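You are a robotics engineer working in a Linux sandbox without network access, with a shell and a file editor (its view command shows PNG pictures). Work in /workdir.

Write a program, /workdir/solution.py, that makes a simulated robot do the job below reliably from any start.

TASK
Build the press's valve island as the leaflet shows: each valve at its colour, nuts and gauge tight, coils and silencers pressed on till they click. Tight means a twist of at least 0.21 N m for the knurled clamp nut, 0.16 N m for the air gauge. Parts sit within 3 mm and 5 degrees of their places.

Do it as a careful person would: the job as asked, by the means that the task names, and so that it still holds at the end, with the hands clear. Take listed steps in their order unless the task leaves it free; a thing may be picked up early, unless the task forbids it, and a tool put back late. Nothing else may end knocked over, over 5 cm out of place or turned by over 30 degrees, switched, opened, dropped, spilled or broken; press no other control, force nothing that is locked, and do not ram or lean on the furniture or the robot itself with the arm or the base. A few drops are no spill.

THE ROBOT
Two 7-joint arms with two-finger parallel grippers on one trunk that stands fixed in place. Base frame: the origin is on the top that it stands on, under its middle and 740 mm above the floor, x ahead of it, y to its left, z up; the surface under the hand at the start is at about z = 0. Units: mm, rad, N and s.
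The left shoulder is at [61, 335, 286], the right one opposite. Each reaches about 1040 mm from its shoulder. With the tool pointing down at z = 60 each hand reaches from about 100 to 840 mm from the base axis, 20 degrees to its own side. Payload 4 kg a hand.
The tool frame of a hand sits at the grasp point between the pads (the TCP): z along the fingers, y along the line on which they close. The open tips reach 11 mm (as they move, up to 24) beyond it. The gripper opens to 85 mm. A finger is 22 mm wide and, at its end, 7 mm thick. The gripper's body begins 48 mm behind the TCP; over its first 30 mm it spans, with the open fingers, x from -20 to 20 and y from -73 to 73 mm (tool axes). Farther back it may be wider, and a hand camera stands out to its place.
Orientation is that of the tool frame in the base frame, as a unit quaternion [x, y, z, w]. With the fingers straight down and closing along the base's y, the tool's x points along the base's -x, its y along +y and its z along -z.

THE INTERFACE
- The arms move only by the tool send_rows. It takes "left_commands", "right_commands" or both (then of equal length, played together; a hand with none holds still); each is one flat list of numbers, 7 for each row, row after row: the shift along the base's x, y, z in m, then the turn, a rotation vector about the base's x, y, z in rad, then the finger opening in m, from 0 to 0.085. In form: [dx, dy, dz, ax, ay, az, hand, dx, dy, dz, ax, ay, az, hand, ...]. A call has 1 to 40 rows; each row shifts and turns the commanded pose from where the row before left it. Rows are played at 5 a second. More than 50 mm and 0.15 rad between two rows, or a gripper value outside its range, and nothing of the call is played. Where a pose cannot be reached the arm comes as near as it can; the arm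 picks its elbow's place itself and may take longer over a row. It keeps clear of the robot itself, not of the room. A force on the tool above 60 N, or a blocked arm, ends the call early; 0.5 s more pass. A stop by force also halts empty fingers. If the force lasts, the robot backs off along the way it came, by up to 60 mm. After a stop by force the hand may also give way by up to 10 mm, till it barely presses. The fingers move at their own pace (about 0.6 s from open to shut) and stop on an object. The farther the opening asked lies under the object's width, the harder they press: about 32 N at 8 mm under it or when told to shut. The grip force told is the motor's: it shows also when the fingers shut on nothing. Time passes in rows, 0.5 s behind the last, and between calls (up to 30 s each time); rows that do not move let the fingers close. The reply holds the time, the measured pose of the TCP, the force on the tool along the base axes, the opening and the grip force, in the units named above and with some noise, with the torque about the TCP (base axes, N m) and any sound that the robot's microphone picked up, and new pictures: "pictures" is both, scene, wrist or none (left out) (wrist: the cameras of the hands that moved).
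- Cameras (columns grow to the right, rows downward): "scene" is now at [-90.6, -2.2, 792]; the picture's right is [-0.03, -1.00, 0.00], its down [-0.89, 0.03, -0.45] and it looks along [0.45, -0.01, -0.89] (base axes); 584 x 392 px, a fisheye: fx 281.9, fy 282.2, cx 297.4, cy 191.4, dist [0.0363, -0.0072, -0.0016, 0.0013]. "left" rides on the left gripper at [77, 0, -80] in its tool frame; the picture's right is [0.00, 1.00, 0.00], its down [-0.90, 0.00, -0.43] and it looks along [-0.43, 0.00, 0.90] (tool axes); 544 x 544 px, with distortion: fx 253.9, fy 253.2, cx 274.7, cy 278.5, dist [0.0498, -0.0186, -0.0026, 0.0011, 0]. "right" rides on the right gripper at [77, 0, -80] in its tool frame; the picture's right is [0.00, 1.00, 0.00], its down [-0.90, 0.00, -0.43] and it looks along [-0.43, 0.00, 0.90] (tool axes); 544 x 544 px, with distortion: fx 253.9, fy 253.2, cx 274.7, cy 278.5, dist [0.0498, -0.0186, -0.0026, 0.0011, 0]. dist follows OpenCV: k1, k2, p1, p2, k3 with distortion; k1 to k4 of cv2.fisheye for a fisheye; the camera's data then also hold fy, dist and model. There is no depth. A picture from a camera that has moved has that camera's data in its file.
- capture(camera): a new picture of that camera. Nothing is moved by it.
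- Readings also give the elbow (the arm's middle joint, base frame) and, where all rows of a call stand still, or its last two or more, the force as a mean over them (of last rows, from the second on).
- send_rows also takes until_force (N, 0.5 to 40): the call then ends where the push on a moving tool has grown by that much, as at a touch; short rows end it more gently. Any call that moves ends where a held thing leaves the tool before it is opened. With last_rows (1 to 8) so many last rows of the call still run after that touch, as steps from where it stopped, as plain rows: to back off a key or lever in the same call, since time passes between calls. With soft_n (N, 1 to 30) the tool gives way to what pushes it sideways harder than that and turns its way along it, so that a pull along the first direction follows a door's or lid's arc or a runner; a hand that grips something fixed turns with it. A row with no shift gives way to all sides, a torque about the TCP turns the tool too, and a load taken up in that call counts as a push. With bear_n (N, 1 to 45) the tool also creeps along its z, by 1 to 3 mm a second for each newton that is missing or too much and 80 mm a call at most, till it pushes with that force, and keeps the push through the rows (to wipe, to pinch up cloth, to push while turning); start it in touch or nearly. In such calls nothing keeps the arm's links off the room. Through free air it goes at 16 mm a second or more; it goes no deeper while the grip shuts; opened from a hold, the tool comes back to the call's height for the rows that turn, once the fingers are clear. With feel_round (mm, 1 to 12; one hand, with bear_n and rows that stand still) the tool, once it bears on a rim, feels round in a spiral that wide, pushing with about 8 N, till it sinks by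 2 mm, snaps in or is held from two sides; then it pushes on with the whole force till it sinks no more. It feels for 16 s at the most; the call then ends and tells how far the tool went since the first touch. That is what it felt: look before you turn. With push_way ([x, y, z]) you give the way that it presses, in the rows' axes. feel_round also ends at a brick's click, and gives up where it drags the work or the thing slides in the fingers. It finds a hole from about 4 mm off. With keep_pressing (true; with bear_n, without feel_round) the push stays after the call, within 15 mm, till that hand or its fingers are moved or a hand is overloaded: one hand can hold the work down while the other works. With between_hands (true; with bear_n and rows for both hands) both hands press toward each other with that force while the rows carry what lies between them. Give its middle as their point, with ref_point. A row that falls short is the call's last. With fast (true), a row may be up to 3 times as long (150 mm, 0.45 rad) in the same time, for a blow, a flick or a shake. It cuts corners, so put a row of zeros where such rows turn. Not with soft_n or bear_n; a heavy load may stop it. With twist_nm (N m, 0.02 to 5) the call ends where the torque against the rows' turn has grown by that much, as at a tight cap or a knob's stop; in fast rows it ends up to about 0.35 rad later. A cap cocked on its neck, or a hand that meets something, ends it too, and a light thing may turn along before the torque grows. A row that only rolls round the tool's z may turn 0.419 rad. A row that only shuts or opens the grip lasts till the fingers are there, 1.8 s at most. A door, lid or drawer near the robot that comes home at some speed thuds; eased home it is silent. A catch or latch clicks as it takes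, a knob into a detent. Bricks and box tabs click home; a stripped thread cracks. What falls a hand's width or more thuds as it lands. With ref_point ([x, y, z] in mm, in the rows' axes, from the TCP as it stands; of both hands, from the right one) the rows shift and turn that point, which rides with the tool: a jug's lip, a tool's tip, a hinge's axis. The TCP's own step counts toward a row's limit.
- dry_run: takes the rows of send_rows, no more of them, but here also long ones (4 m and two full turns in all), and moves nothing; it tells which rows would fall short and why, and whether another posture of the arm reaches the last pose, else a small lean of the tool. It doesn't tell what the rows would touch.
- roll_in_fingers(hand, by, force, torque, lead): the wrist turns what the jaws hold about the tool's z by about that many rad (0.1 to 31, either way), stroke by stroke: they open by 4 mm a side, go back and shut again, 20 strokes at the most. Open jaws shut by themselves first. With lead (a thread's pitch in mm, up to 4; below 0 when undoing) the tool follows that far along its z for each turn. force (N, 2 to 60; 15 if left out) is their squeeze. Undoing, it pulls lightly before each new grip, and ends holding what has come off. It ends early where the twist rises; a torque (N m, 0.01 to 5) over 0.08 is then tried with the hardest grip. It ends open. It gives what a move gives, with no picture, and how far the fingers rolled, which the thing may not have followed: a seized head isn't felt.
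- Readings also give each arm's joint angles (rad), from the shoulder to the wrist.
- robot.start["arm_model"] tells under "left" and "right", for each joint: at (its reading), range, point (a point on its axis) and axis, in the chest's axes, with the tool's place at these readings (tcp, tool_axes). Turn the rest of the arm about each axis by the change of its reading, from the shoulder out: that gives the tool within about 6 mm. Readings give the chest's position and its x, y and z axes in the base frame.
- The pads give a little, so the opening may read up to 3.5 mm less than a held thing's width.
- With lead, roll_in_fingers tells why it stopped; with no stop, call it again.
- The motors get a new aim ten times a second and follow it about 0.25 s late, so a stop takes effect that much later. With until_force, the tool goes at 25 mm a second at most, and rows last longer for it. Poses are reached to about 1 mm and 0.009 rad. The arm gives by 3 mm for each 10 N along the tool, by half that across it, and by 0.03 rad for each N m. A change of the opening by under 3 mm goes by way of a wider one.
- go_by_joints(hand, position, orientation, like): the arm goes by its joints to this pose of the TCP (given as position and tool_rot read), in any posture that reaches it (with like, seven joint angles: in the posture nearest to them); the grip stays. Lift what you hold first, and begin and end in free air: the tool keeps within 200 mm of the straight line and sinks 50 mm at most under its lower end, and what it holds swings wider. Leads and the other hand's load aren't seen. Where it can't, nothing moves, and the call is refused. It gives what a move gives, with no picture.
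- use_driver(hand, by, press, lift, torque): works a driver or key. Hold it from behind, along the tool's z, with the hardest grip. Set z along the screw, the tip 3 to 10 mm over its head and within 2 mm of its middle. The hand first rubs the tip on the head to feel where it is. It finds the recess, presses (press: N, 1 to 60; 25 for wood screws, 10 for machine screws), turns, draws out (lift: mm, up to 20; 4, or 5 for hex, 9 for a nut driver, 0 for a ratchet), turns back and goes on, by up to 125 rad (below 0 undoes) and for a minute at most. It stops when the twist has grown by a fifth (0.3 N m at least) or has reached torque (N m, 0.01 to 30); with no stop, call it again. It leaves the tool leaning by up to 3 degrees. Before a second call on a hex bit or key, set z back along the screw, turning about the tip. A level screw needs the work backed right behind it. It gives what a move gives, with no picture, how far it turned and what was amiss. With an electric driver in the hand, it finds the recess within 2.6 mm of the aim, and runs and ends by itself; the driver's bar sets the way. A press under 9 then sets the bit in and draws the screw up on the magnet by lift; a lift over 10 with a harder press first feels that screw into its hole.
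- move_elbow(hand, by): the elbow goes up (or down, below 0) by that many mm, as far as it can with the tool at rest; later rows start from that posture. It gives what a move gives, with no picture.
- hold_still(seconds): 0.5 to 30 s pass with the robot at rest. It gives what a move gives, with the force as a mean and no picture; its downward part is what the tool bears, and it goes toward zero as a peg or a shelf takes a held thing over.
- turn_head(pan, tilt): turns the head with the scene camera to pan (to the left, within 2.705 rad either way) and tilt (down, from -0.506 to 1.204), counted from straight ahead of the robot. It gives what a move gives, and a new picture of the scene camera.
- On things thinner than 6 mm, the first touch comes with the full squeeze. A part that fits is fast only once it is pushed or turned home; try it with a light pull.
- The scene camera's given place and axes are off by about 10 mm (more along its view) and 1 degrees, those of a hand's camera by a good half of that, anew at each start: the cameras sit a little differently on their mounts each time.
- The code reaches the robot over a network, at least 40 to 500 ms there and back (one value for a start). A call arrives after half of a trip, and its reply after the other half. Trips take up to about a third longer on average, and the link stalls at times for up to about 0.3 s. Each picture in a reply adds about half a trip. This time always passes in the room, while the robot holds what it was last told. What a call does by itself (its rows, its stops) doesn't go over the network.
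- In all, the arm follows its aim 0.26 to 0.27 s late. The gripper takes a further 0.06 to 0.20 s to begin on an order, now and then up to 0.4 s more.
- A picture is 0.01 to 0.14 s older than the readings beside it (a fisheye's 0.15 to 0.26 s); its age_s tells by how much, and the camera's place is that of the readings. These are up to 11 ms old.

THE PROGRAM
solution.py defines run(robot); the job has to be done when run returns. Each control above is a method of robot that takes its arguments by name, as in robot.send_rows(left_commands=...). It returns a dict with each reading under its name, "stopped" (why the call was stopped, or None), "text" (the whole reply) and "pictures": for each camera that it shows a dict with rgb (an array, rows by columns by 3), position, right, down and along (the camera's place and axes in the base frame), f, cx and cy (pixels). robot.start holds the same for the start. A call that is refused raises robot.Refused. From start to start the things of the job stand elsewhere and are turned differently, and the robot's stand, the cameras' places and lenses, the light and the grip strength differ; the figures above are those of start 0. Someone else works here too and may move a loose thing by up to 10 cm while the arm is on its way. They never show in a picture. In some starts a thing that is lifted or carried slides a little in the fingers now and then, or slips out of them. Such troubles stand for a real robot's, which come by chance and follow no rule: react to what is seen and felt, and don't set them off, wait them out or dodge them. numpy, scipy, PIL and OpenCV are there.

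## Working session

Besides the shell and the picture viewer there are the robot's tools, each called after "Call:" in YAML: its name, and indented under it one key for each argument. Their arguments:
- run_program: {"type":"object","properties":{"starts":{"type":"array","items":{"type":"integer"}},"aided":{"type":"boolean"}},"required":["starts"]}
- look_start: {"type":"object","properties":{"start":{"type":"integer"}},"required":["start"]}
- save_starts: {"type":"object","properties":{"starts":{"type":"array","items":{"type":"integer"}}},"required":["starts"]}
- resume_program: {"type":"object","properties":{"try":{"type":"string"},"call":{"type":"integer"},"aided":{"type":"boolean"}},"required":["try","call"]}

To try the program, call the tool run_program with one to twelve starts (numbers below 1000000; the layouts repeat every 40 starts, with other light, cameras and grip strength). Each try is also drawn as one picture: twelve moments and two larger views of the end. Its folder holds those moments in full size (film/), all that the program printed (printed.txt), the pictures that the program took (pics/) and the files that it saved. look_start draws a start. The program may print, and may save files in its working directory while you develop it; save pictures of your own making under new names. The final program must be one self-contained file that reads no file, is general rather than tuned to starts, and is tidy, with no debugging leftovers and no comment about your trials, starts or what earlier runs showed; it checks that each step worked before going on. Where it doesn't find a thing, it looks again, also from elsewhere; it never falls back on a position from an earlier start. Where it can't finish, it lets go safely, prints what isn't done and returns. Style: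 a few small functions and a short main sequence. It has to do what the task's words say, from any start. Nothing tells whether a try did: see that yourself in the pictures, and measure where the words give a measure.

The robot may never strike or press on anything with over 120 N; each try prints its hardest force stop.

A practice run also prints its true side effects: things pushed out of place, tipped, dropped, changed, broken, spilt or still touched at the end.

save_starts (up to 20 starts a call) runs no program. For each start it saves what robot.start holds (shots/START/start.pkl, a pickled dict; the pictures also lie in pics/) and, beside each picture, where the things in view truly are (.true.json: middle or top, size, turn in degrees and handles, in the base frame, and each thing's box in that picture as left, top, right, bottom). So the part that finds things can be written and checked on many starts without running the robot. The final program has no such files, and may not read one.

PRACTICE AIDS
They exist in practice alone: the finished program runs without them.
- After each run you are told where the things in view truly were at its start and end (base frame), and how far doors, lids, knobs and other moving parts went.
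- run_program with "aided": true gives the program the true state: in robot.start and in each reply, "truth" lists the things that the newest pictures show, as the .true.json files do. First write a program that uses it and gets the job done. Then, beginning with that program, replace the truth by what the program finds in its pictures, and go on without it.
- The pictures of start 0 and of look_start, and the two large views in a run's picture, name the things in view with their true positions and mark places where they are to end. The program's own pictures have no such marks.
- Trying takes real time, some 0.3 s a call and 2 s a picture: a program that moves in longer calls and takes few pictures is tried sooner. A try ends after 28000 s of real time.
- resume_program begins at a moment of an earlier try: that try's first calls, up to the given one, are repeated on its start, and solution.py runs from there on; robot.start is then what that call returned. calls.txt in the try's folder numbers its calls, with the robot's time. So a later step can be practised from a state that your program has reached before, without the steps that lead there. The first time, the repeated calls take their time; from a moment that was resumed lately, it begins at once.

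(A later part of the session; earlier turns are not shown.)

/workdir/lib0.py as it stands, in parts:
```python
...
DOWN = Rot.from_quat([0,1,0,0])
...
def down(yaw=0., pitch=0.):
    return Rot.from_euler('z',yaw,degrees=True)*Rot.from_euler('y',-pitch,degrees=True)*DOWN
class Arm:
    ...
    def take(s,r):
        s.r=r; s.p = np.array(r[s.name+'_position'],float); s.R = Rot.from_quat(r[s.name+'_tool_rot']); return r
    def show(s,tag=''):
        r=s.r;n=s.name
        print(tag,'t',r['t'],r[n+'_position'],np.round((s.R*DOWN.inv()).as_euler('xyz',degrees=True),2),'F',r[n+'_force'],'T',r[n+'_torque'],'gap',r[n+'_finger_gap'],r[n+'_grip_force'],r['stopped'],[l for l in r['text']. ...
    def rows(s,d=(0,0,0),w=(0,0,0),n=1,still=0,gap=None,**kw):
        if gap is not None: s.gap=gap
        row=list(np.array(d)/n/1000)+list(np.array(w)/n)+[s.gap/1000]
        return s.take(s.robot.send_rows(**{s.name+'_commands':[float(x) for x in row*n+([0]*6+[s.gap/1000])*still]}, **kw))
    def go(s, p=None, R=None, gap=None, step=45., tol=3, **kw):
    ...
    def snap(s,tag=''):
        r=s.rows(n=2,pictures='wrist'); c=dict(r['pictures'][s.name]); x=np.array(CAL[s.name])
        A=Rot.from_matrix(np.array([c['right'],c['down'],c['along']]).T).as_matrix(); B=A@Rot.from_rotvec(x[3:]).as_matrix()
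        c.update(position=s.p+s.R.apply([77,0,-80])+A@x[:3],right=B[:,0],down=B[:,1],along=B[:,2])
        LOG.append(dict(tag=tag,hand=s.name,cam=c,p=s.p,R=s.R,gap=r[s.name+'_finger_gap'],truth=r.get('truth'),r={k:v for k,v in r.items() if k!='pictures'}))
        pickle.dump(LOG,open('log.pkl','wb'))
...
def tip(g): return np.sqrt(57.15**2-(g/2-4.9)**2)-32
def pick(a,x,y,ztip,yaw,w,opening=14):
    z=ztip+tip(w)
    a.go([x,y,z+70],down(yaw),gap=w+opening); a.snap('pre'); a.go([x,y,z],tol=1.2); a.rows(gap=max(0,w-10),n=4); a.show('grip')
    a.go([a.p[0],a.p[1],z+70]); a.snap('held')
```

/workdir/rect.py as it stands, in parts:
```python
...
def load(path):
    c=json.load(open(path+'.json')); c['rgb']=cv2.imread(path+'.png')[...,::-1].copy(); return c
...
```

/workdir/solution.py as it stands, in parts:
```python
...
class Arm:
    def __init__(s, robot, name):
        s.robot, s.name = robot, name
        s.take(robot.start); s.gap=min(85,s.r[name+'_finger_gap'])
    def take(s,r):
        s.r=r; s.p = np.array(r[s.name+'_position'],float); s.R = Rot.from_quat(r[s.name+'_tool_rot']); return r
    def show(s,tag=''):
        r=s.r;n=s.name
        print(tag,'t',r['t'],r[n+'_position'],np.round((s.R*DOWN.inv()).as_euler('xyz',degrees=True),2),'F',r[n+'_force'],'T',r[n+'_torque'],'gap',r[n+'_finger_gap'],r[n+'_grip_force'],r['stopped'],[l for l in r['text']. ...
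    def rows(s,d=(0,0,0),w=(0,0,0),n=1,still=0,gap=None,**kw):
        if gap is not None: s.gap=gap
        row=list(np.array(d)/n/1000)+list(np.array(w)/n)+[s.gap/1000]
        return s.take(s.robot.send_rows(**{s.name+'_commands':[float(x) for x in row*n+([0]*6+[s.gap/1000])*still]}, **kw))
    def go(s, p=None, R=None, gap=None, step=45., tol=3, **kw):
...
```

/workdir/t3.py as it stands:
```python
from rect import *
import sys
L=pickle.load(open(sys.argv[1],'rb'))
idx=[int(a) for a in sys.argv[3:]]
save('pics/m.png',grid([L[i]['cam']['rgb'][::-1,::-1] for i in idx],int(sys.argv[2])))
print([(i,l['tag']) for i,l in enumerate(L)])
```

View /workdir/pics/m.png

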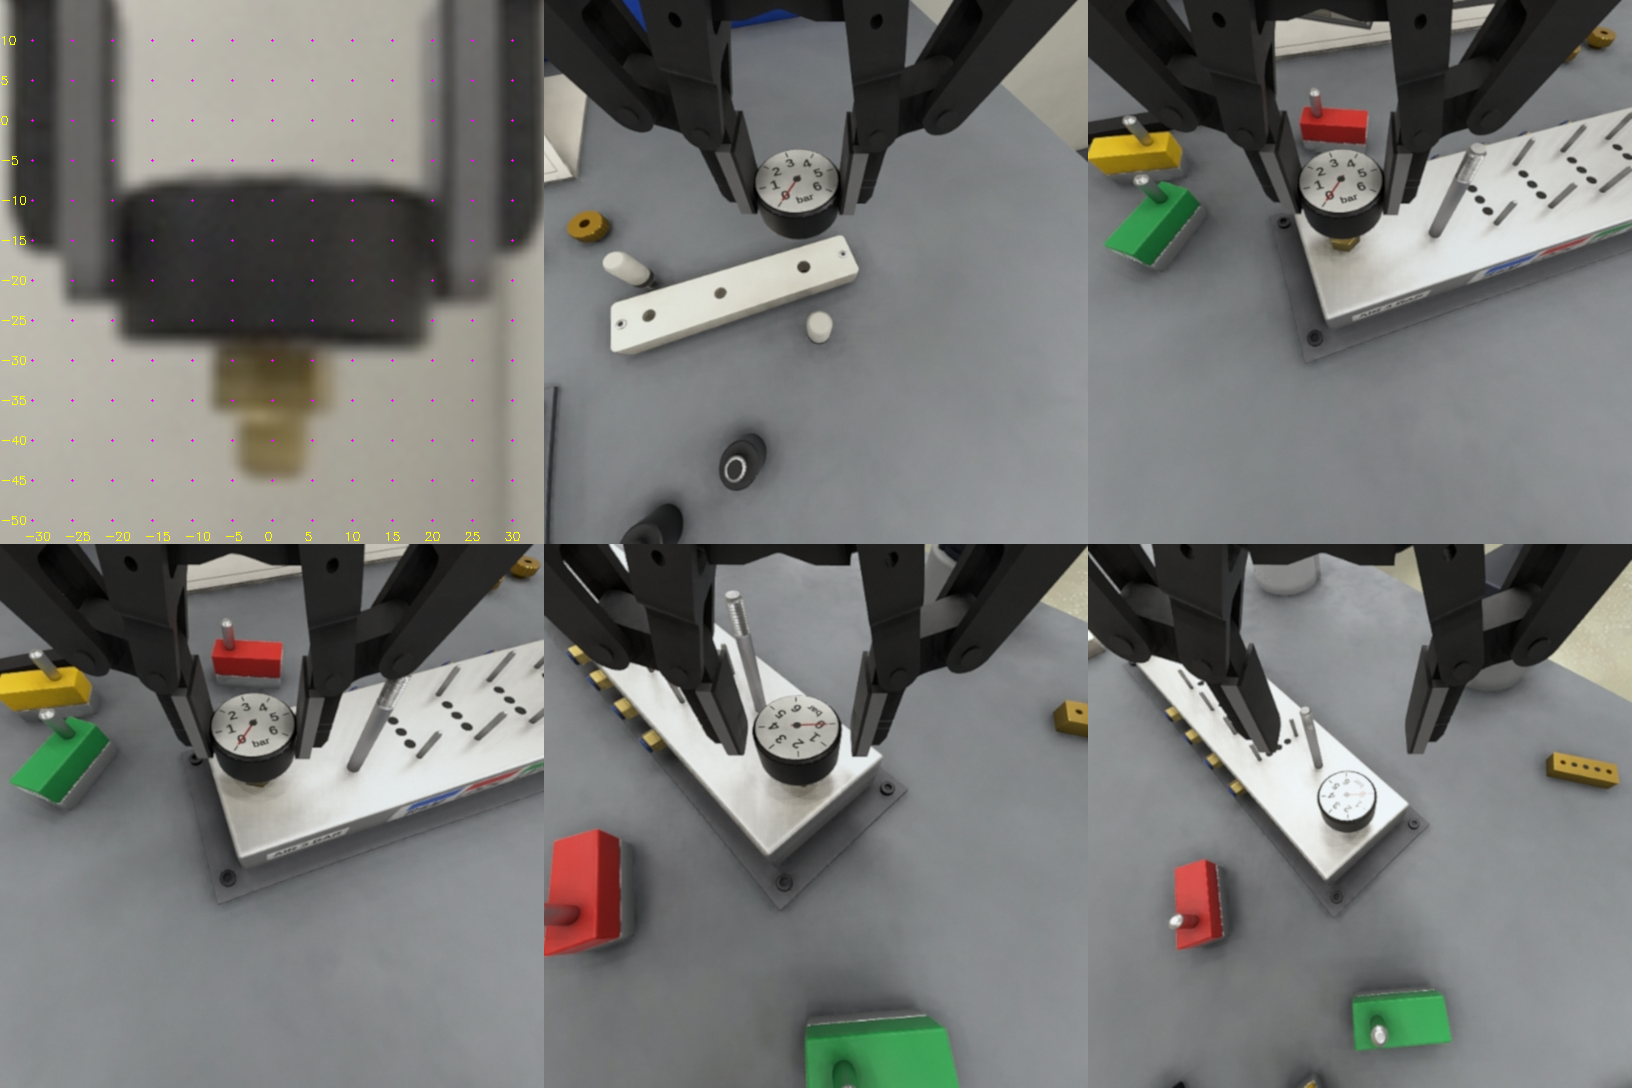

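```bash
cd /workdir; python3 - <<'E'
s=open('lib0.py').read()
s=s.replace("r['stopped'],[l for l in r['text'].split('\\n') if not l.startswith(('t:',","(r['stopped'] or '')[:75],[l[:90] for l in r['text'].split('\\n') if not l.startswith(('t:','stopped',")
s=s.replace("np.round((s.R*DOWN.inv()).as_euler('xyz',degrees=True),2)","np.round((s.R*DOWN.inv()).as_euler('xyz',degrees=True),1).tolist()")
open('lib0.py','w').write(s)
E
cat lib0.py > solution.py; cat >> solution.py <<'E'
def put(a,x,y,zseat,rise,yaw,w,force=8):
    a.go([x,y,zseat+rise+45],down(yaw)); a.go([x,y,zseat+rise+4],tol=1.0); a.snap('above'); a.show('above (seat %.1f)'%zseat)
    a.rows([0,0,-rise-8],n=int(rise/2+4),until_force=4); a.show('touch')
    if a.p[2]>zseat+1:
        a.rows(n=3,bear_n=force,feel_round=3); a.show('feel')
    if a.p[2]>zseat+1:
        a.rows(n=8,bear_n=force,soft_n=2); a.show('bear')
    a.rows(gap=w+10,n=3); a.show('open'); a.go(a.p+[0,0,50]); a.snap('end')
def run(robot):
    L,R=Arm(robot,'left'),Arm(robot,'right')
    R.take(robot.go_by_joints(hand='right',position=[400,-300,280],orientation=[float(x) for x in down(90,64).as_quat()]))
    R.go([400,-100,220]); 
    L.go([300,300,200],down(60))
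    pick(L,263,316,2.5,60,56)
    L.go([400,10,220],down(90)); L.snap('show'); R.snap('plate')
    L.go([400,200,200]); 
    pick(L,413,184,16,170-180,56)
    L.go([400,10,220],down(90)); L.snap('show'); R.snap('valve')
E
cat lib0.py > solution.py; cat >> solution.py <<'E'
def put(a,x,y,zseat,rise,yaw,w,force=8):
    a.go([x,y,zseat+rise+45],down(yaw)); a.go([x,y,zseat+rise+4],tol=1.01); a.snap('above'); a.show('above (seat %.1f)'%zseat)
    a.rows([0,0,-rise-8],n=int(rise/2+4),until_force=4); a.show('touch')
    if a.p[2]>zseat+1:
        a.rows(n=3,bear_n=force,feel_round=3); a.show('feel')
    if a.p[2]>zseat+1:
        a.rows(n=8,bear_n=force,soft_n=2); a.show('bear')
    a.rows(gap=w+10,n=3); a.show('open'); a.go(a.p+[0,0,50]); a.snap('end')
def run(robot):
    L,R=Arm(robot,'left'),Arm(robot,'right')
    R.go([400,-400,280],down(0))
    for (x,y,yaw),sy,off in [((263,316,60),-160,(0,0)),((339,332,149),-120,(1,0)),((239,401,44),-80,(0,1.5))]:
        L.go([x,y,170],down(yaw))
        pick(L,x,y,2.5,yaw,56)
        L.go([x,y,150]); L.go([275,sy,150],down(90))
        put(L,275+off[0],sy-.2+off[1],34+2.5+tip(56),22,90,56)
        L.go([275,sy,150])
    for (x,y,yaw),sy,off in [((413,184,-10),-160,(0,0)),((338,171,51),-120,(1,0)),((396,25,156),-80,(-1.5,1.5))]:
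        L.go([x,y,170],down(yaw))
        pick(L,x,y,16,yaw,56)
        L.go([x,y,160]); L.go([275,sy,160],down(90))
        put(L,275+off[0],sy-.2+off[1],46+16+tip(56),10,90,56)
        L.go([275,sy,160])
    L.go([474,216,160],down(-2+90))
    pick(L,474,216,2,88,18)
    L.go([474,216,170]); L.go([261,-100,170],down(90))
    put(L,261,-100.2,76+2+tip(18),20,90,18)
E
```

```text
(no output)
```

Call:
resume_program:
  try: "runs/008_start0"
  call: 34
  aided: true

```text
start 0: the program ran to its end; ended at 562 s after 312 calls; force stops 0; side effects: none; picture: runs/009_start0/film.png
truly, at the start (base frame, mm): throttle plate middle [263.0, 316.0, 6.0], turned -120.0 degrees; blue valve middle [598.0, 169.0, 24.0], turned 31.0 degrees; throttle plate middle [69.0, 162.0, 6.0], turned 31.0 degrees; red valve middle [396.0, 25.0, 24.0], turned -24.0 degrees; throttle plate middle [339.0, 332.0, 6.0], turned 149.0 degrees; green valve middle [338.0, 171.0, 24.0], turned -129.0 degrees; throttle plate middle [239.0, 401.0, 6.0], turned 44.0 degrees; yellow valve middle [413.0, 184.0, 24.0], turned 170.0 degrees; black clamp bar middle [474.0, 216.0, 5.0], turned -92.0 degrees; black coil middle [234.0, -362.0, 16.0], turned 75.0 degrees; black coil middle [251.0, -415.0, 16.0], turned -66.0 degrees; knurled clamp nut middle [447.0, -262.0, 7.0], turned 178.0 degrees; white silencer middle [388.0, -366.0, 24.0], turned 134.0 degrees; knurled clamp nut middle [458.0, -322.0, 7.0], turned 167.0 degrees; white silencer middle [304.0, -479.0, 24.0], turned -115.0 degrees; air gauge middle [355.0, -485.0, 28.0], turned -90.0 degrees
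truly, at the end (base frame, mm): throttle plate middle [170.0, 330.0, 6.0], turned -114.0 degrees; blue valve middle [598.0, 169.0, 24.0], turned 31.0 degrees; throttle plate middle [69.0, 162.0, 6.0], turned 31.0 degrees; red valve middle [400.0, 24.0, 24.0], turned -33.0 degrees; throttle plate middle [339.0, 332.0, 6.0], turned 149.0 degrees; green valve middle [339.0, 144.0, 24.0], turned -113.0 degrees; yellow valve middle [385.0, 75.0, 11.0], turned 52.0 degrees; black clamp bar middle [474.0, 216.0, 5.0], turned -92.0 degrees; black coil middle [234.0, -362.0, 16.0], turned 75.0 degrees; black coil middle [251.0, -415.0, 16.0], turned -66.0 degrees; knurled clamp nut middle [447.0, -262.0, 7.0], turned 178.0 degrees; white silencer middle [388.0, -366.0, 24.0], turned 134.0 degrees; knurled clamp nut middle [458.0, -322.0, 7.0], turned 167.0 degrees; white silencer middle [304.0, -479.0, 24.0], turned -115.0 degrees; air gauge middle [275.0, 55.0, 54.0], turned -87.0 degrees; leaflet middle [636.0, -99.0, 133.0], turned -93.0 degrees
28.2  []
feel t 388.9 [346.0, 51.9, 77.8] [-1.5, 0.5, 26.4] F [-0.2, 0.2, -0.6] T [-0.02, -0.01, -0.02] gap 56.1 28.6  ['left hand out of reach, approached as far as the arm can: row 3 (row 3: joint 6, 7 at its ']
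open t 390.5 [346.0, 51.6, 77.3] [-1.5, 0.5, 26.4] F [-1.1, 0.0, -0.1] T [0.02, -0.02, 0.0] gap 66.0 0.2  []
grip t 406.5 [338.0, 171.0, 35.9] [-0.0, 0.3, 50.9] F [-0.1, -0.4, 0.4] T [-0.02, 0.01, -0.06] gap 56.0 28.2  []
above (seat 82.3) t 422.9 [326.5, 152.9, 155.0] [-1.3, 1.3, 51.7] F [0.1, -0.3, -0.6] T [0.0, 0.02, 0.04] gap 56.0 28.4  []
touch t 425.4 [324.2, 150.8, 137.1] [-1.3, 1.3, 51.7] F [0.4, -0.7, -0.5] T [0.0, -0.01, -0.02] gap 56.0 28.3  []
feel t 438.1 [324.5, 150.6, 82.3] [-1.3, 1.3, 51.6] F [0.0, -0.4, 0.1] T [0.02, 0.0, -0.01] gap 56.0 28.9  ['left hand out of reach, approached as far as the arm can: row 3 (row 3: joint 6, 7 at its ']
open t 439.6 [324.6, 150.4, 82.7] [-1.4, 1.1, 51.6] F [0.5, -0.6, 0.1] T [0.0, 0.0, 0.0] gap 66.0 0.1  []
grip t 461.2 [325.2, 148.4, 124.2] [-3.7, 2.5, 53.0] F [-0.6, -0.6, -0.1] T [-0.02, 0.02, 0.01] gap 46.2 0.0  []
above (seat 82.3) t 480.8 [317.5, 135.8, 111.9] [-5.4, 4.2, 52.1] F [-0.2, -0.2, 0.3] T [-0.01, -0.04, 0.0] gap 46.2 0.1  []
touch t 483.3 [320.9, 136.4, 93.2] [-5.4, 4.2, 52.1] F [-1.0, 0.0, 0.6] T [-0.01, 0.0, 0.02] gap 46.2 0.0  []
feel t 495.9 [321.1, 136.3, 75.4] [-5.4, 4.2, 52.1] F [-0.2, -0.7, -0.6] T [0.02, 0.01, 0.02] gap 46.2 0.0  ['left hand out of reach, approached as far as the arm can: row 3 (row 3: joint 6, 7 at its ']
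open t 497.8 [321.1, 136.3, 75.3] [-5.4, 4.2, 52.1] F [0.3, -0.8, 0.9] T [0.0, 0.0, 0.01] gap 65.8 0.0  []
grip t 520.5 [446.3, 206.7, 44.2] [-5.8, 4.8, 55.4] F [0.3, -0.6, -0.4] T [-0.01, 0.01, 0.0] gap 8.3 0.1  []
above (seat 103.0) t 539.9 [419.2, 176.6, 152.9] [-8.1, 5.1, 53.9] F [0.1, -0.6, 0.3] T [0.03, -0.01, -0.02] gap 8.3 0.1  []
touch t 543.4 [419.7, 173.7, 126.9] [-8.1, 5.1, 53.9] F [0.0, 0.3, -1.1] T [-0.02, -0.02, -0.01] gap 8.3 0.1  []
feel t 556.0 [419.9, 171.2, 105.8] [-8.1, 5.1, 53.5] F [0.0, 0.1, -0.1] T [-0.02, -0.02, 0.0] gap 8.3 0.1  ['left hand out of reach, approached as far as the arm can: row 3 (row 3: joint 6, 7 at its ']
bear t 557.2 [419.6, 170.3, 99.9] [-8.1, 5.1, 53.4] F [0.3, -0.3, 0.0] T [0.01, -0.01, 0.01] gap 8.3 0.0  ['left hand out of reach, approached as far as the arm can: row 3 (row 3: joint 6, 7 at its ']
open t 558.8 [419.6, 170.3, 99.9] [-8.1, 5.1, 53.4] F [-0.2, -0.2, 0.7] T [-0.03, 0.03, 0.0] gap 28.4 0.0  []
```

```bash
cd /workdir; cut -c1-230 runs/009_start0/printed.txt | head -24; python3 - <<'E'
import pickle
L=pickle.load(open('runs/009_start0/log.pkl','rb'))
for l in L[:12]: print(l['tag'],l['p'],l['r']['left_joint angles'])
E
```

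```text
grip t 184.6 [265.5, 316.5, 118.0] [0.6, 0.3, 59.9] F [0.4, 0.4, 0.1] T [-0.02, 0.03, -0.01] gap 46.3 0.0  []
above (seat 56.8) t 204.6 [262.5, 186.8, 147.5] [-0.3, 1.0, 67.0] F [0.9, -0.2, 0.7] T [-0.02, -0.01, 0.01] gap 46.3 0.0  []
touch t 208.2 [264.8, 187.1, 117.5] [-0.3, 1.0, 67.0] F [-1.0, 0.2, -0.5] T [0.03, -0.02, -0.01] gap 46.3 0.1  []
feel t 220.8 [265.1, 187.0, 72.8] [-0.6, 1.1, 66.9] F [0.0, -0.1, 0.1] T [0.0, 0.02, -0.03] gap 46.3 0.1  ['left hand out of reach, approached as far as the arm can: row 3 (row 3: joint 4, 6, 7 at i']
bear t 222.4 [264.3, 188.2, 60.9] [-0.5, 1.0, 66.9] F [-0.3, 0.0, 0.3] T [-0.01, 0.01, 0.0] gap 46.3 0.1  ['left hand out of reach, approached as far as the arm can: row 5 (row 5: joint 4, 6, 7 at i']
open t 224.2 [264.2, 188.3, 60.9] [-0.5, 1.0, 66.9] F [-0.5, 0.1, 0.9] T [-0.02, 0.0, 0.0] gap 66.6 0.0  []
grip t 245.6 [339.6, 332.6, 22.8] [-1.4, 2.3, 79.1] F [0.4, 0.1, -0.4] T [0.0, 0.01, 0.01] gap 46.6 0.1  []
above (seat 56.8) t 262.1 [313.1, 238.4, 145.3] [-2.3, 3.1, 79.3] F [-1.0, -0.4, -0.3] T [-0.02, 0.03, 0.03] gap 46.6 0.1  []
touch t 265.7 [313.2, 239.0, 116.2] [-2.3, 3.2, 79.3] F [-0.2, -0.3, 0.4] T [0.01, 0.0, 0.0] gap 46.6 0.1  []
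feel t 278.4 [314.2, 236.8, 69.6] [-2.3, 3.1, 79.3] F [-0.1, 0.0, -0.5] T [-0.01, -0.03, 0.0] gap 46.6 0.2  ['left hand out of reach, approached as far as the arm can: row 3 (row 3: joint 6, 7 at its ']
bear t 279.9 [313.7, 238.3, 60.2] [-2.3, 3.1, 79.3] F [0.5, 0.2, -0.4] T [-0.02, 0.02, 0.0] gap 46.6 0.0  ['left hand out of reach, approached as far as the arm can: row 4 (row 4: joint 6, 7 at its ']
open t 281.7 [313.7, 238.4, 60.2] [-2.4, 3.6, 79.3] F [0.3, -0.1, 0.6] T [0.0, -0.03, -0.02] gap 66.5 0.0  []
grip t 302.1 [238.3, 403.3, 136.3] [0.3, 0.1, 43.9] F [0.5, 0.4, 0.5] T [0.03, 0.0, 0.04] gap 46.4 0.0  []
above (seat 56.8) t 323.6 [255.8, 177.7, 146.6] [-1.1, 1.2, 65.0] F [0.3, -0.9, -0.2] T [-0.03, -0.01, -0.04] gap 46.4 0.2  []
touch t 327.2 [254.0, 180.0, 117.4] [-1.0, 1.2, 64.6] F [0.2, 0.3, 0.0] T [-0.02, 0.0, -0.02] gap 46.4 0.0  []
feel t 339.8 [254.1, 179.9, 54.1] [-1.0, 1.2, 64.6] F [-0.2, -0.4, 0.1] T [0.02, -0.01, 0.02] gap 46.4 0.1  ['left hand out of reach, approached as far as the arm can: row 3 (row 3: joint 4, 6, 7 at i']
open t 341.4 [254.1, 179.9, 54.1] [-1.0, 1.2, 64.6] F [-0.4, -0.5, 0.1] T [-0.01, -0.04, 0.03] gap 66.5 0.1  []
grip t 356.5 [412.7, 183.2, 36.1] [0.1, -0.1, -10.1] F [-1.5, -0.1, 1.5] T [0.0, -0.03, -0.02] gap 56.1 28.8  []
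above (seat 82.3) t 373.8 [350.3, 53.6, 154.6] [-1.8, 0.5, 26.8] F [0.0, -0.1, -0.7] T [-0.04, 0.01, -0.02] gap 56.1 28.1  []
touch t 376.3 [346.4, 52.4, 136.6] [-1.6, 0.5, 26.8] F [-0.1, 0.0, -0.3] T [0.03, 0.03, 0.01] gap 56.1 28.2  []
feel t 388.9 [346.0, 51.9, 77.8] [-1.5, 0.5, 26.4] F [-0.2, 0.2, -0.6] T [-0.02, -0.01, -0.02] gap 56.1 28.6  ['left hand out of reach, approached as far as the arm can: row 3 (row 3: joint 6, 7 at its ']
open t 390.5 [346.0, 51.6, 77.3] [-1.5, 0.5, 26.4] F [-1.1, 0.0, -0.1] T [0.02, -0.02, 0.0] gap 66.0 0.2  []
grip t 406.5 [338.0, 171.0, 35.9] [-0.0, 0.3, 50.9] F [-0.1, -0.4, 0.4] T [-0.02, 0.01, -0.06] gap 56.0 28.2  []
above (seat 82.3) t 422.9 [326.5, 152.9, 155.0] [-1.3, 1.3, 51.7] F [0.1, -0.3, -0.6] T [0.0, 0.02, 0.04] gap 56.0 28.4  []
pre [264.2 316.7 121.1] [1.08, 1.089, 2.091, 2.532, -0.885, 1.442, -2.649]
held [265.5 316.5 118. ] [0.956, 1.306, 2.236, 2.525, -0.86, 1.696, -2.477]
above [262.5 186.8 147.5] [1.342, 1.482, 2.414, 2.374, -0.843, 2.058, -3.058]
end [265.5 188.6 111. ] [1.337, 1.55, 2.33, 2.438, -0.941, 2.035, -3.056]
pre [272.7 219.5 114.6] [1.18, 1.534, 2.375, 2.471, -0.885, 2.044, -3.07]
held [337.5 334.   91.3] [0.827, 1.363, 1.997, 2.389, -1.129, 1.742, -2.887]
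above [313.1 238.4 145.3] [1.07, 1.461, 2.351, 2.356, -0.929, 2.058, -3.056]
end [315.4 237.1 110.3] [1.072, 1.536, 2.274, 2.407, -1.025, 2.047, -3.067]
pre [238.3 403.3 136.3] [0.576, 1.182, 2.267, 2.531, -0.787, 1.595, -1.798]
held [238.3 403.3 136.3] [0.576, 1.182, 2.267, 2.531, -0.787, 1.595, -1.798]
above [255.8 177.7 146.6] [1.386, 1.48, 2.423, 2.388, -0.843, 2.056, -3.06]
end [253.4 178.8 102.9] [1.396, 1.566, 2.33, 2.47, -0.946, 2.03, -3.053]
```

```bash
cd /workdir
cat > lib1.py <<'E'
import numpy as np, cv2, json, pickle
from scipy.spatial.transform import Rotation as Rot
DOWN = Rot.from_quat([0,1,0,0])
CAL={'right':[-8.0,-6.6,1.0,-8e-4,7.6e-3,-1.1e-2],'left':[-2.86,2.3,-4.4,5.4e-3,-6.1e-3,1e-2]}
LOG=[]
def wrap(a): return (a+np.pi)%(2*np.pi)-np.pi
def down(yaw=0., pitch=0.):
    return Rot.from_euler('z',yaw,degrees=True)*Rot.from_euler('y',-pitch,degrees=True)*DOWN
def tip(g): return np.sqrt(57.15**2-(g/2-4.9)**2)-32
class Arm:
    def __init__(s, robot, name):
        s.robot, s.name = robot, name; s.side=1 if name=='left' else -1; s.S=np.array([60,330*s.side,286.])
        s.take(robot.start); s.gap=min(85,s.r[name+'_finger_gap'])
    def take(s,r):
        s.r=r; s.p = np.array(r[s.name+'_position'],float); s.R = Rot.from_quat(r[s.name+'_tool_rot']); s.q=np.array(r[s.name+'_joint angles']); return r
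    def show(s,tag=''):
        r=s.r;n=s.name
        print(tag,r['t'],r[n+'_position'],np.round((s.R*DOWN.inv()).as_euler('xyz',degrees=True),1).tolist(),'F',r[n+'_force'],'gap',r[n+'_finger_gap'],(r['stopped'] or '')[27:70],[l[:90] for l in r['text'].split('\n') if not l.startswith(('t:','stopped','left_','right_','chest','head p','pictures','left joints','right joints'))])
    def send(s,rows,**kw):
        return s.take(s.robot.send_rows(**{s.name+'_commands':[float(x) for d,w in rows for x in [*(np.array(d)/1000),*w,s.gap/1000]]}, **kw))
    def rows(s,d=(0,0,0),w=(0,0,0),n=1,still=0,gap=None,**kw):
        if gap is not None: s.gap=gap
        return s.send([(np.array(d)/n,np.array(w)/n)]*n+[((0,0,0),(0,0,0))]*still,**kw)
    def polar(s,p,R):
        z=R.apply([0,0,1]); ax=np.cross([0,0,-1],z); n=np.linalg.norm(ax); lean=ax/max(n,1e-9)*np.arctan2(n,-z[2])
        yaw=(Rot.from_rotvec(-lean)*R*DOWN.inv()).as_rotvec()[2]
        w=p-309*z-s.S; az=np.arctan2(w[1],w[0])
        return np.array([np.hypot(w[0],w[1]),az,p[2],*Rot.from_euler('z',-az).apply(lean)[:2],wrap(yaw-az-np.pi)])
    def cart(s,c):
        R=Rot.from_euler('z',c[1])*Rot.from_rotvec([c[3],c[4],0])*Rot.from_euler('z',c[5]+np.pi)*DOWN
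        p=s.S+c[0]*np.array([np.cos(c[1]),np.sin(c[1]),0])+309*R.apply([0,0,1]); p[2]=c[2]
        return p,R
    def travel(s,p,R,gap=None):
        if gap is not None: s.gap=gap
        a,b=s.polar(s.p,s.R),s.polar(np.array(p,float),R); a[5]=-s.side*s.q[6]+wrap(a[5]+s.side*s.q[6])
        for n in range(1,100):
            P=[s.cart(a+(b-a)*k/n) for k in range(n+1)]
            rows=[(v[0]-u[0],(v[1]*u[1].inv()).as_rotvec()) for u,v in zip(P,P[1:])]
            if all(np.linalg.norm(d)<48 and np.linalg.norm(w)<.145 for d,w in rows): break
        for k in range(0,n,40): s.send(rows[k:k+40])
        print('travel',np.round(b,2),s.q)
        s.go(p,R,first=1)
    def go(s, p=None, R=None, gap=None, step=45., tol=3, first=0, **kw):
        p = s.p if p is None else np.array(p,float); R = s.R if R is None else R
        for k in range(first,6):
            d = p-s.p; w = (R*s.R.inv()).as_rotvec()
            if k and np.linalg.norm(d)<tol and np.linalg.norm(w)<tol*0.012: break
            n = max(1,int(np.ceil(max(np.linalg.norm(d)/step, np.linalg.norm(w)/0.14))))
            g=0.7 if np.linalg.norm(d)<2.5 else 1
            s.rows(d*g,w*g,n,still=1,gap=gap,**kw)
            if s.r['stopped']: s.show('STOP'); break
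        if np.linalg.norm(p-s.p)>5: s.show('SHORT'); raise RuntimeError
        return s.r
    def snap(s,tag=''):
        r=s.rows(n=2,pictures='wrist'); c=dict(r['pictures'][s.name]); x=np.array(CAL[s.name])
        A=Rot.from_matrix(np.array([c['right'],c['down'],c['along']]).T).as_matrix(); B=A@Rot.from_rotvec(x[3:]).as_matrix()
        c.update(position=s.p+s.R.apply([77,0,-80])+A@x[:3],right=B[:,0],down=B[:,1],along=B[:,2])
        LOG.append(dict(tag=tag,hand=s.name,cam=c,p=s.p,R=s.R,gap=r[s.name+'_finger_gap'],truth=r.get('truth'),r={k:v for k,v in r.items() if k!='pictures'}))
        pickle.dump(LOG,open('log.pkl','wb'))
def pick(a,x,y,ztip,yaw,w,opening=14):
    z=ztip+tip(w)
    a.travel([x,y,170],down(yaw),gap=w+opening); a.go([x,y,z+70]); a.snap('pre'); a.go([x,y,z],tol=1.0); a.rows(gap=max(0,w-10),n=4); a.show('grip')
    a.go([a.p[0],a.p[1],170]); a.snap('held')
def put(a,x,y,zseat,rise,yaw,w,force=8):
    a.travel([x,y,170],down(yaw)); a.go([x,y,zseat+rise+4],tol=0.7); a.snap('above'); a.show('above (seat %.1f)'%zseat)
    a.rows([0,0,-rise-8],n=int(rise/2+4),until_force=4); a.show('touch')
    if a.p[2]>zseat+1:
        a.rows(n=3,bear_n=force,feel_round=3); a.show('feel')
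    if a.p[2]>zseat+1:
        a.rows(n=8,bear_n=force,soft_n=2); a.show('bear')
    a.rows(gap=w+10,n=3); a.go([a.p[0],a.p[1],170]); a.snap('end')
E
cat lib1.py > solution.py; cat >> solution.py <<'E'
def run(robot):
    L,R=Arm(robot,'left'),Arm(robot,'right')
    R.travel([300,-600,280],down(-130))
    robot.turn_head(pan=0,tilt=-0.4)
    for (x,y,yaw),sy,off in [((339,332,149),-160,(0,0))]:
        pick(L,x,y,2.5,yaw,56)
        put(L,275+off[0],sy-.2+off[1],34+2.5+tip(56),22,90,56)
    L.take(robot.move_elbow(hand='left',by=200)); print(L.q, L.r['t']); L.show()
    for (x,y,yaw),sy,off in [((413,184,-10),-160,(0,0)),((338,171,51),-120,(1,0)),((396,25,156),-80,(-1.5,1.5))]:
        pick(L,x,y,16,yaw,56)
        put(L,275+off[0],sy-.2+off[1],(46 if sy==-160 else 34)+16+tip(56),10 if sy==-160 else 22,90,56)
    pick(L,474,216,2,88,18)
    put(L,261,-100.2,76+2+tip(18),20,90,18)
E
```

```text
(no output)
```

Call:
run_program:
  starts: [0]
  aided: true

```text
start 0: the program ran to its end; ended at 163 s after 104 calls; force stops 0; side effects: none; picture: runs/010_start0/film.png
truly, at the start (base frame, mm): throttle plate middle [263.0, 316.0, 6.0], turned -120.0 degrees; blue valve middle [598.0, 169.0, 24.0], turned 31.0 degrees; throttle plate middle [69.0, 162.0, 6.0], turned 31.0 degrees; red valve middle [396.0, 25.0, 24.0], turned -24.0 degrees; throttle plate middle [339.0, 332.0, 6.0], turned 149.0 degrees; green valve middle [338.0, 171.0, 24.0], turned -129.0 degrees; throttle plate middle [239.0, 401.0, 6.0], turned 44.0 degrees; yellow valve middle [413.0, 184.0, 24.0], turned 170.0 degrees; black clamp bar middle [474.0, 216.0, 5.0], turned -92.0 degrees; black coil middle [234.0, -362.0, 16.0], turned 75.0 degrees; black coil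 middle [251.0, -415.0, 16.0], turned -66.0 degrees; knurled clamp nut middle [447.0, -262.0, 7.0], turned 178.0 degrees; white silencer middle [388.0, -366.0, 24.0], turned 134.0 degrees; knurled clamp nut middle [458.0, -322.0, 7.0], turned 167.0 degrees; white silencer middle [304.0, -479.0, 24.0], turned -115.0 degrees; air gauge middle [355.0, -485.0, 28.0], turned -90.0 degrees
truly, at the end (base frame, mm): blue valve middle [598.0, 169.0, 24.0], turned 31.0 degrees; red valve middle [274.0, -79.0, 68.0], turned -90.0 degrees; throttle plate middle [275.0, -160.0, 40.0], turned 90.0 degrees; green valve middle [275.0, -120.0, 68.0], turned -90.0 degrees; yellow valve middle [276.0, -159.0, 70.0], turned -90.0 degrees; black clamp bar middle [488.0, 213.0, 9.0], turned -92.0 degrees; black coil middle [234.0, -362.0, 16.0], turned 75.0 degrees; black coil middle [251.0, -415.0, 16.0], turned -66.0 degrees; black coil middle [136.0, -387.0, 16.0], turned -137.0 degrees; black coil middle [161.0, -437.0, 16.0], turned -165.0 degrees; knurled clamp nut middle [447.0, -262.0, 7.0], turned 178.0 degrees; white silencer middle [304.0, -479.0, 24.0], turned -115.0 degrees; air gauge middle [355.0, -485.0, 28.0], turned -90.0 degrees; leaflet middle [636.0, -99.0, 133.0], turned -93.0 degrees
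the force on the tool changed by as much []
feel 63.3 [275.5, -157.7, 82.6] [0.4, 0.6, 90.4] F [-0.4, 0.4, 0.3] gap 55.8 ): it sank and bears again, or is held from ['the left tool went since the first touch: [-2.0, 1.9, -9.1]']
travel [320.26  -0.52 170.     0.     0.    -1.73] [ 0.185  0.239 -0.386  2.107  0.117  0.812  1.607]
grip 75.6 [338.5, 171.4, 36.0] [-0.1, 0.0, 50.8] F [-0.5, -0.2, 0.8] gap 56.2  []
travel [ 4.9934e+02 -1.1200e+00  1.7000e+02  0.0000e+00  0.0000e+00 -4.5000e-01] [ 0.988  0.581 -0.229  1.543  0.145  1.037  0.314]
above (seat 70.3) 86.7 [276.2, -120.7, 95.8] [0.2, -0.0, 90.2] F [-0.2, -0.1, -0.3] gap 56.2  []
touch 88.4 [276.1, -120.9, 89.8] [0.1, -0.1, 90.2] F [0.6, 1.2, -0.1] gap 56.2 ): the force on the tool changed by as much []
feel 91.2 [275.4, -120.1, 79.8] [-0.0, 0.3, 89.8] F [0.8, 0.7, -0.1] gap 56.2 ): it sank and bears again, or is held from ['the left tool went since the first touch: [-0.6, 0.6, -9.2]']
bear 93.4 [275.4, -120.1, 79.7] [-0.0, 0.5, 89.8] F [-0.4, 1.0, 7.7] gap 56.2  []
travel [ 4.5379e+02 -7.4000e-01  1.7000e+02  0.0000e+00  0.0000e+00  3.2000e-01] [ 0.773  0.485  0.058  1.689 -0.035  0.965 -0.288]
grip 107.2 [396.0, 24.9, 36.5] [-0.0, 0.1, 156.0] F [-0.7, -0.4, -0.8] gap 55.8  []
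travel [461.11  -1.09 170.     0.     0.    -0.48] [ 0.918  0.506 -0.258  1.67   0.15   0.986  0.34 ]
above (seat 70.3) 121.1 [273.6, -77.8, 96.5] [0.1, 0.2, 89.7] F [-0.7, -0.1, -0.9] gap 55.8  []
touch 122.9 [272.5, -77.9, 91.7] [0.1, 0.2, 89.7] F [-0.9, 0.6, 0.7] gap 55.8 ): the force on the tool changed by as much []
feel 127.3 [274.5, -78.8, 80.7] [-0.1, 0.6, 89.8] F [0.2, -0.2, 0.9] gap 55.8 ): it sank and bears again, or is held from ['the left tool went since the first touch: [1.9, -0.8, -11.0]']
bear 129.5 [274.5, -78.8, 80.6] [-0.1, 0.6, 89.7] F [-0.6, 1.4, 7.9] gap 55.8  []
travel [ 4.2941e+02 -2.7000e-01  1.7000e+02  0.0000e+00  0.0000e+00 -1.3400e+00] [ 0.084  0.44  -0.251  1.78   0.127  0.937  1.22 ]
grip 144.7 [474.2, 215.9, 26.9] [-0.0, 0.2, 88.4] F [-0.7, 0.0, -0.6] gap 18.1  []
STOP 146.6 [474.4, 215.4, 168.9] [-0.1, 0.1, 88.4] F [-0.6, -0.8, 0.0] gap 8.7 ): the held thing left the tool; the comman []
travel [ 4.7484e+02 -1.1300e+00  1.7000e+02  0.0000e+00  0.0000e+00 -4.4000e-01] [ 0.935  0.545 -0.293  1.609  0.18   1.016  0.284]
above (seat 103.0) 155.6 [261.3, -100.2, 126.6] [-0.0, -0.2, 90.2] F [-0.7, -0.4, 0.0] gap 8.7  []
touch 159.1 [260.3, -103.6, 98.1] [-0.0, -0.2, 90.2] F [-0.6, 0.9, 0.1] gap 8.7  []
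```

```bash
cd /workdir; cat runs/010_start0/printed.txt | cut -c1-260
```

```text
travel [361.25  -0.84 280.     0.     0.     1.72] [-1.26   0.199 -0.492  1.759  0.094  1.206  1.614]
travel [ 2.7901e+02  1.0000e-02  1.7000e+02  0.0000e+00  0.0000e+00 -5.5000e-01] [-2.800e-02  1.410e-01 -1.000e-02  2.224e+00 -2.000e-03  7.780e-01
  5.590e-01]
grip 17.5 [339.2, 332.0, 23.1] [0.1, 0.0, 148.9] F [0.0, 0.3, -0.4] gap 56.1  []
travel [ 5.3528e+02 -1.1600e+00  1.7000e+02  0.0000e+00  0.0000e+00 -4.1000e-01] [ 0.944  0.681 -0.374  1.396  0.264  1.11   0.213]
above (seat 56.8) 27.1 [275.2, -159.9, 82.9] [0.2, -0.2, 90.2] F [0.4, 0.4, -0.2] gap 56.1  []
touch 31.0 [275.3, -160.8, 57.3] [0.2, -0.2, 90.0] F [-0.4, -0.1, -0.1] gap 56.1 d): the force on the tool changed by as muc []
[ 1.059  0.667 -0.171  1.368  0.115  1.122  0.326] 37.2
 37.2 [274.4, -162.1, 170.5] [0.2, -0.2, 90.0] F [0.0, 0.1, -0.8] gap 66.2  ['left hand out of reach, approached as far as the arm can: row 1']
travel [382.    -0.39 170.     0.     0.    -2.92] [-0.093  0.421 -0.653  1.918  0.318  0.899  2.601]
grip 47.8 [414.0, 183.9, 36.6] [0.6, 0.3, -9.9] F [-0.5, 0.1, 0.8] gap 55.8  []
travel [ 5.3528e+02 -1.1600e+00  1.7000e+02  0.0000e+00  0.0000e+00 -4.1000e-01] [ 1.058  0.654 -0.171  1.384  0.115  1.11   0.328]
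above (seat 82.3) 56.9 [274.9, -160.3, 96.8] [-0.1, 0.1, 89.9] F [0.9, -0.2, 0.0] gap 55.8  []
touch 58.6 [277.6, -159.7, 91.7] [0.0, 0.0, 89.8] F [0.6, -0.3, 0.4] gap 55.8 ): the force on the tool changed by as much []
feel 63.3 [275.5, -157.7, 82.6] [0.4, 0.6, 90.4] F [-0.4, 0.4, 0.3] gap 55.8 ): it sank and bears again, or is held from ['the left tool went since the first touch: [-2.0, 1.9, -9.1]']
travel [320.26  -0.52 170.     0.     0.    -1.73] [ 0.185  0.239 -0.386  2.107  0.117  0.812  1.607]
grip 75.6 [338.5, 171.4, 36.0] [-0.1, 0.0, 50.8] F [-0.5, -0.2, 0.8] gap 56.2  []
travel [ 4.9934e+02 -1.1200e+00  1.7000e+02  0.0000e+00  0.0000e+00 -4.5000e-01] [ 0.988  0.581 -0.229  1.543  0.145  1.037  0.314]
above (seat 70.3) 86.7 [276.2, -120.7, 95.8] [0.2, -0.0, 90.2] F [-0.2, -0.1, -0.3] gap 56.2  []
touch 88.4 [276.1, -120.9, 89.8] [0.1, -0.1, 90.2] F [0.6, 1.2, -0.1] gap 56.2 ): the force on the tool changed by as much []
feel 91.2 [275.4, -120.1, 79.8] [-0.0, 0.3, 89.8] F [0.8, 0.7, -0.1] gap 56.2 ): it sank and bears again, or is held from ['the left tool went since the first touch: [-0.6, 0.6, -9.2]']
bear 93.4 [275.4, -120.1, 79.7] [-0.0, 0.5, 89.8] F [-0.4, 1.0, 7.7] gap 56.2  []
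travel [ 4.5379e+02 -7.4000e-01  1.7000e+02  0.0000e+00  0.0000e+00  3.2000e-01] [ 0.773  0.485  0.058  1.689 -0.035  0.965 -0.288]
grip 107.2 [396.0, 24.9, 36.5] [-0.0, 0.1, 156.0] F [-0.7, -0.4, -0.8] gap 55.8  []
travel [461.11  -1.09 170.     0.     0.    -0.48] [ 0.918  0.506 -0.258  1.67   0.15   0.986  0.34 ]
above (seat 70.3) 121.1 [273.6, -77.8, 96.5] [0.1, 0.2, 89.7] F [-0.7, -0.1, -0.9] gap 55.8  []
touch 122.9 [272.5, -77.9, 91.7] [0.1, 0.2, 89.7] F [-0.9, 0.6, 0.7] gap 55.8 ): the force on the tool changed by as much []
feel 127.3 [274.5, -78.8, 80.7] [-0.1, 0.6, 89.8] F [0.2, -0.2, 0.9] gap 55.8 ): it sank and bears again, or is held from ['the left tool went since the first touch: [1.9, -0.8, -11.0]']
bear 129.5 [274.5, -78.8, 80.6] [-0.1, 0.6, 89.7] F [-0.6, 1.4, 7.9] gap 55.8  []
travel [ 4.2941e+02 -2.7000e-01  1.7000e+02  0.0000e+00  0.0000e+00 -1.3400e+00] [ 0.084  0.44  -0.251  1.78   0.127  0.937  1.22 ]
grip 144.7 [474.2, 215.9, 26.9] [-0.0, 0.2, 88.4] F [-0.7, 0.0, -0.6] gap 18.1  []
STOP 146.6 [474.4, 215.4, 168.9] [-0.1, 0.1, 88.4] F [-0.6, -0.8, 0.0] gap 8.7 ): the held thing left the tool; the comman []
travel [ 4.7484e+02 -1.1300e+00  1.7000e+02  0.0000e+00  0.0000e+00 -4.4000e-01] [ 0.935  0.545 -0.293  1.609  0.18   1.016  0.284]
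above (seat 103.0) 155.6 [261.3, -100.2, 126.6] [-0.0, -0.2, 90.2] F [-0.7, -0.4, 0.0] gap 8.7  []
touch 159.1 [260.3, -103.6, 98.1] [-0.0, -0.2, 90.2] F [-0.6, 0.9, 0.1] gap 8.7  []
```

```bash
cd /workdir; python3 t3.py runs/010_start0/log.pkl 4 1 2 3 5 6 7 16 17; cat runs/010_start0/calls.txt | sed -n 90,100p
```

```text
[(0, 'pre'), (1, 'held'), (2, 'above'), (3, 'end'), (4, 'pre'), (5, 'held'), (6, 'above'), (7, 'end'), (8, 'pre'), (9, 'held'), (10, 'above'), (11, 'end'), (12, 'pre'), (13, 'held'), (14, 'above'), (15, 'end'), (16, 'pre'), (17, 'held'), (18, 'above'), (19, 'end')]
90 140.4 s send_rows
91 141.7 s send_rows
92 142.7 s send_rows
93 144.7 s send_rows
94 146.6 s send_rows
95 147.6 s send_rows
96 150.8 s send_rows
97 151.8 s send_rows
98 153.6 s send_rows
99 154.6 s send_rows
100 155.6 s send_rows
```

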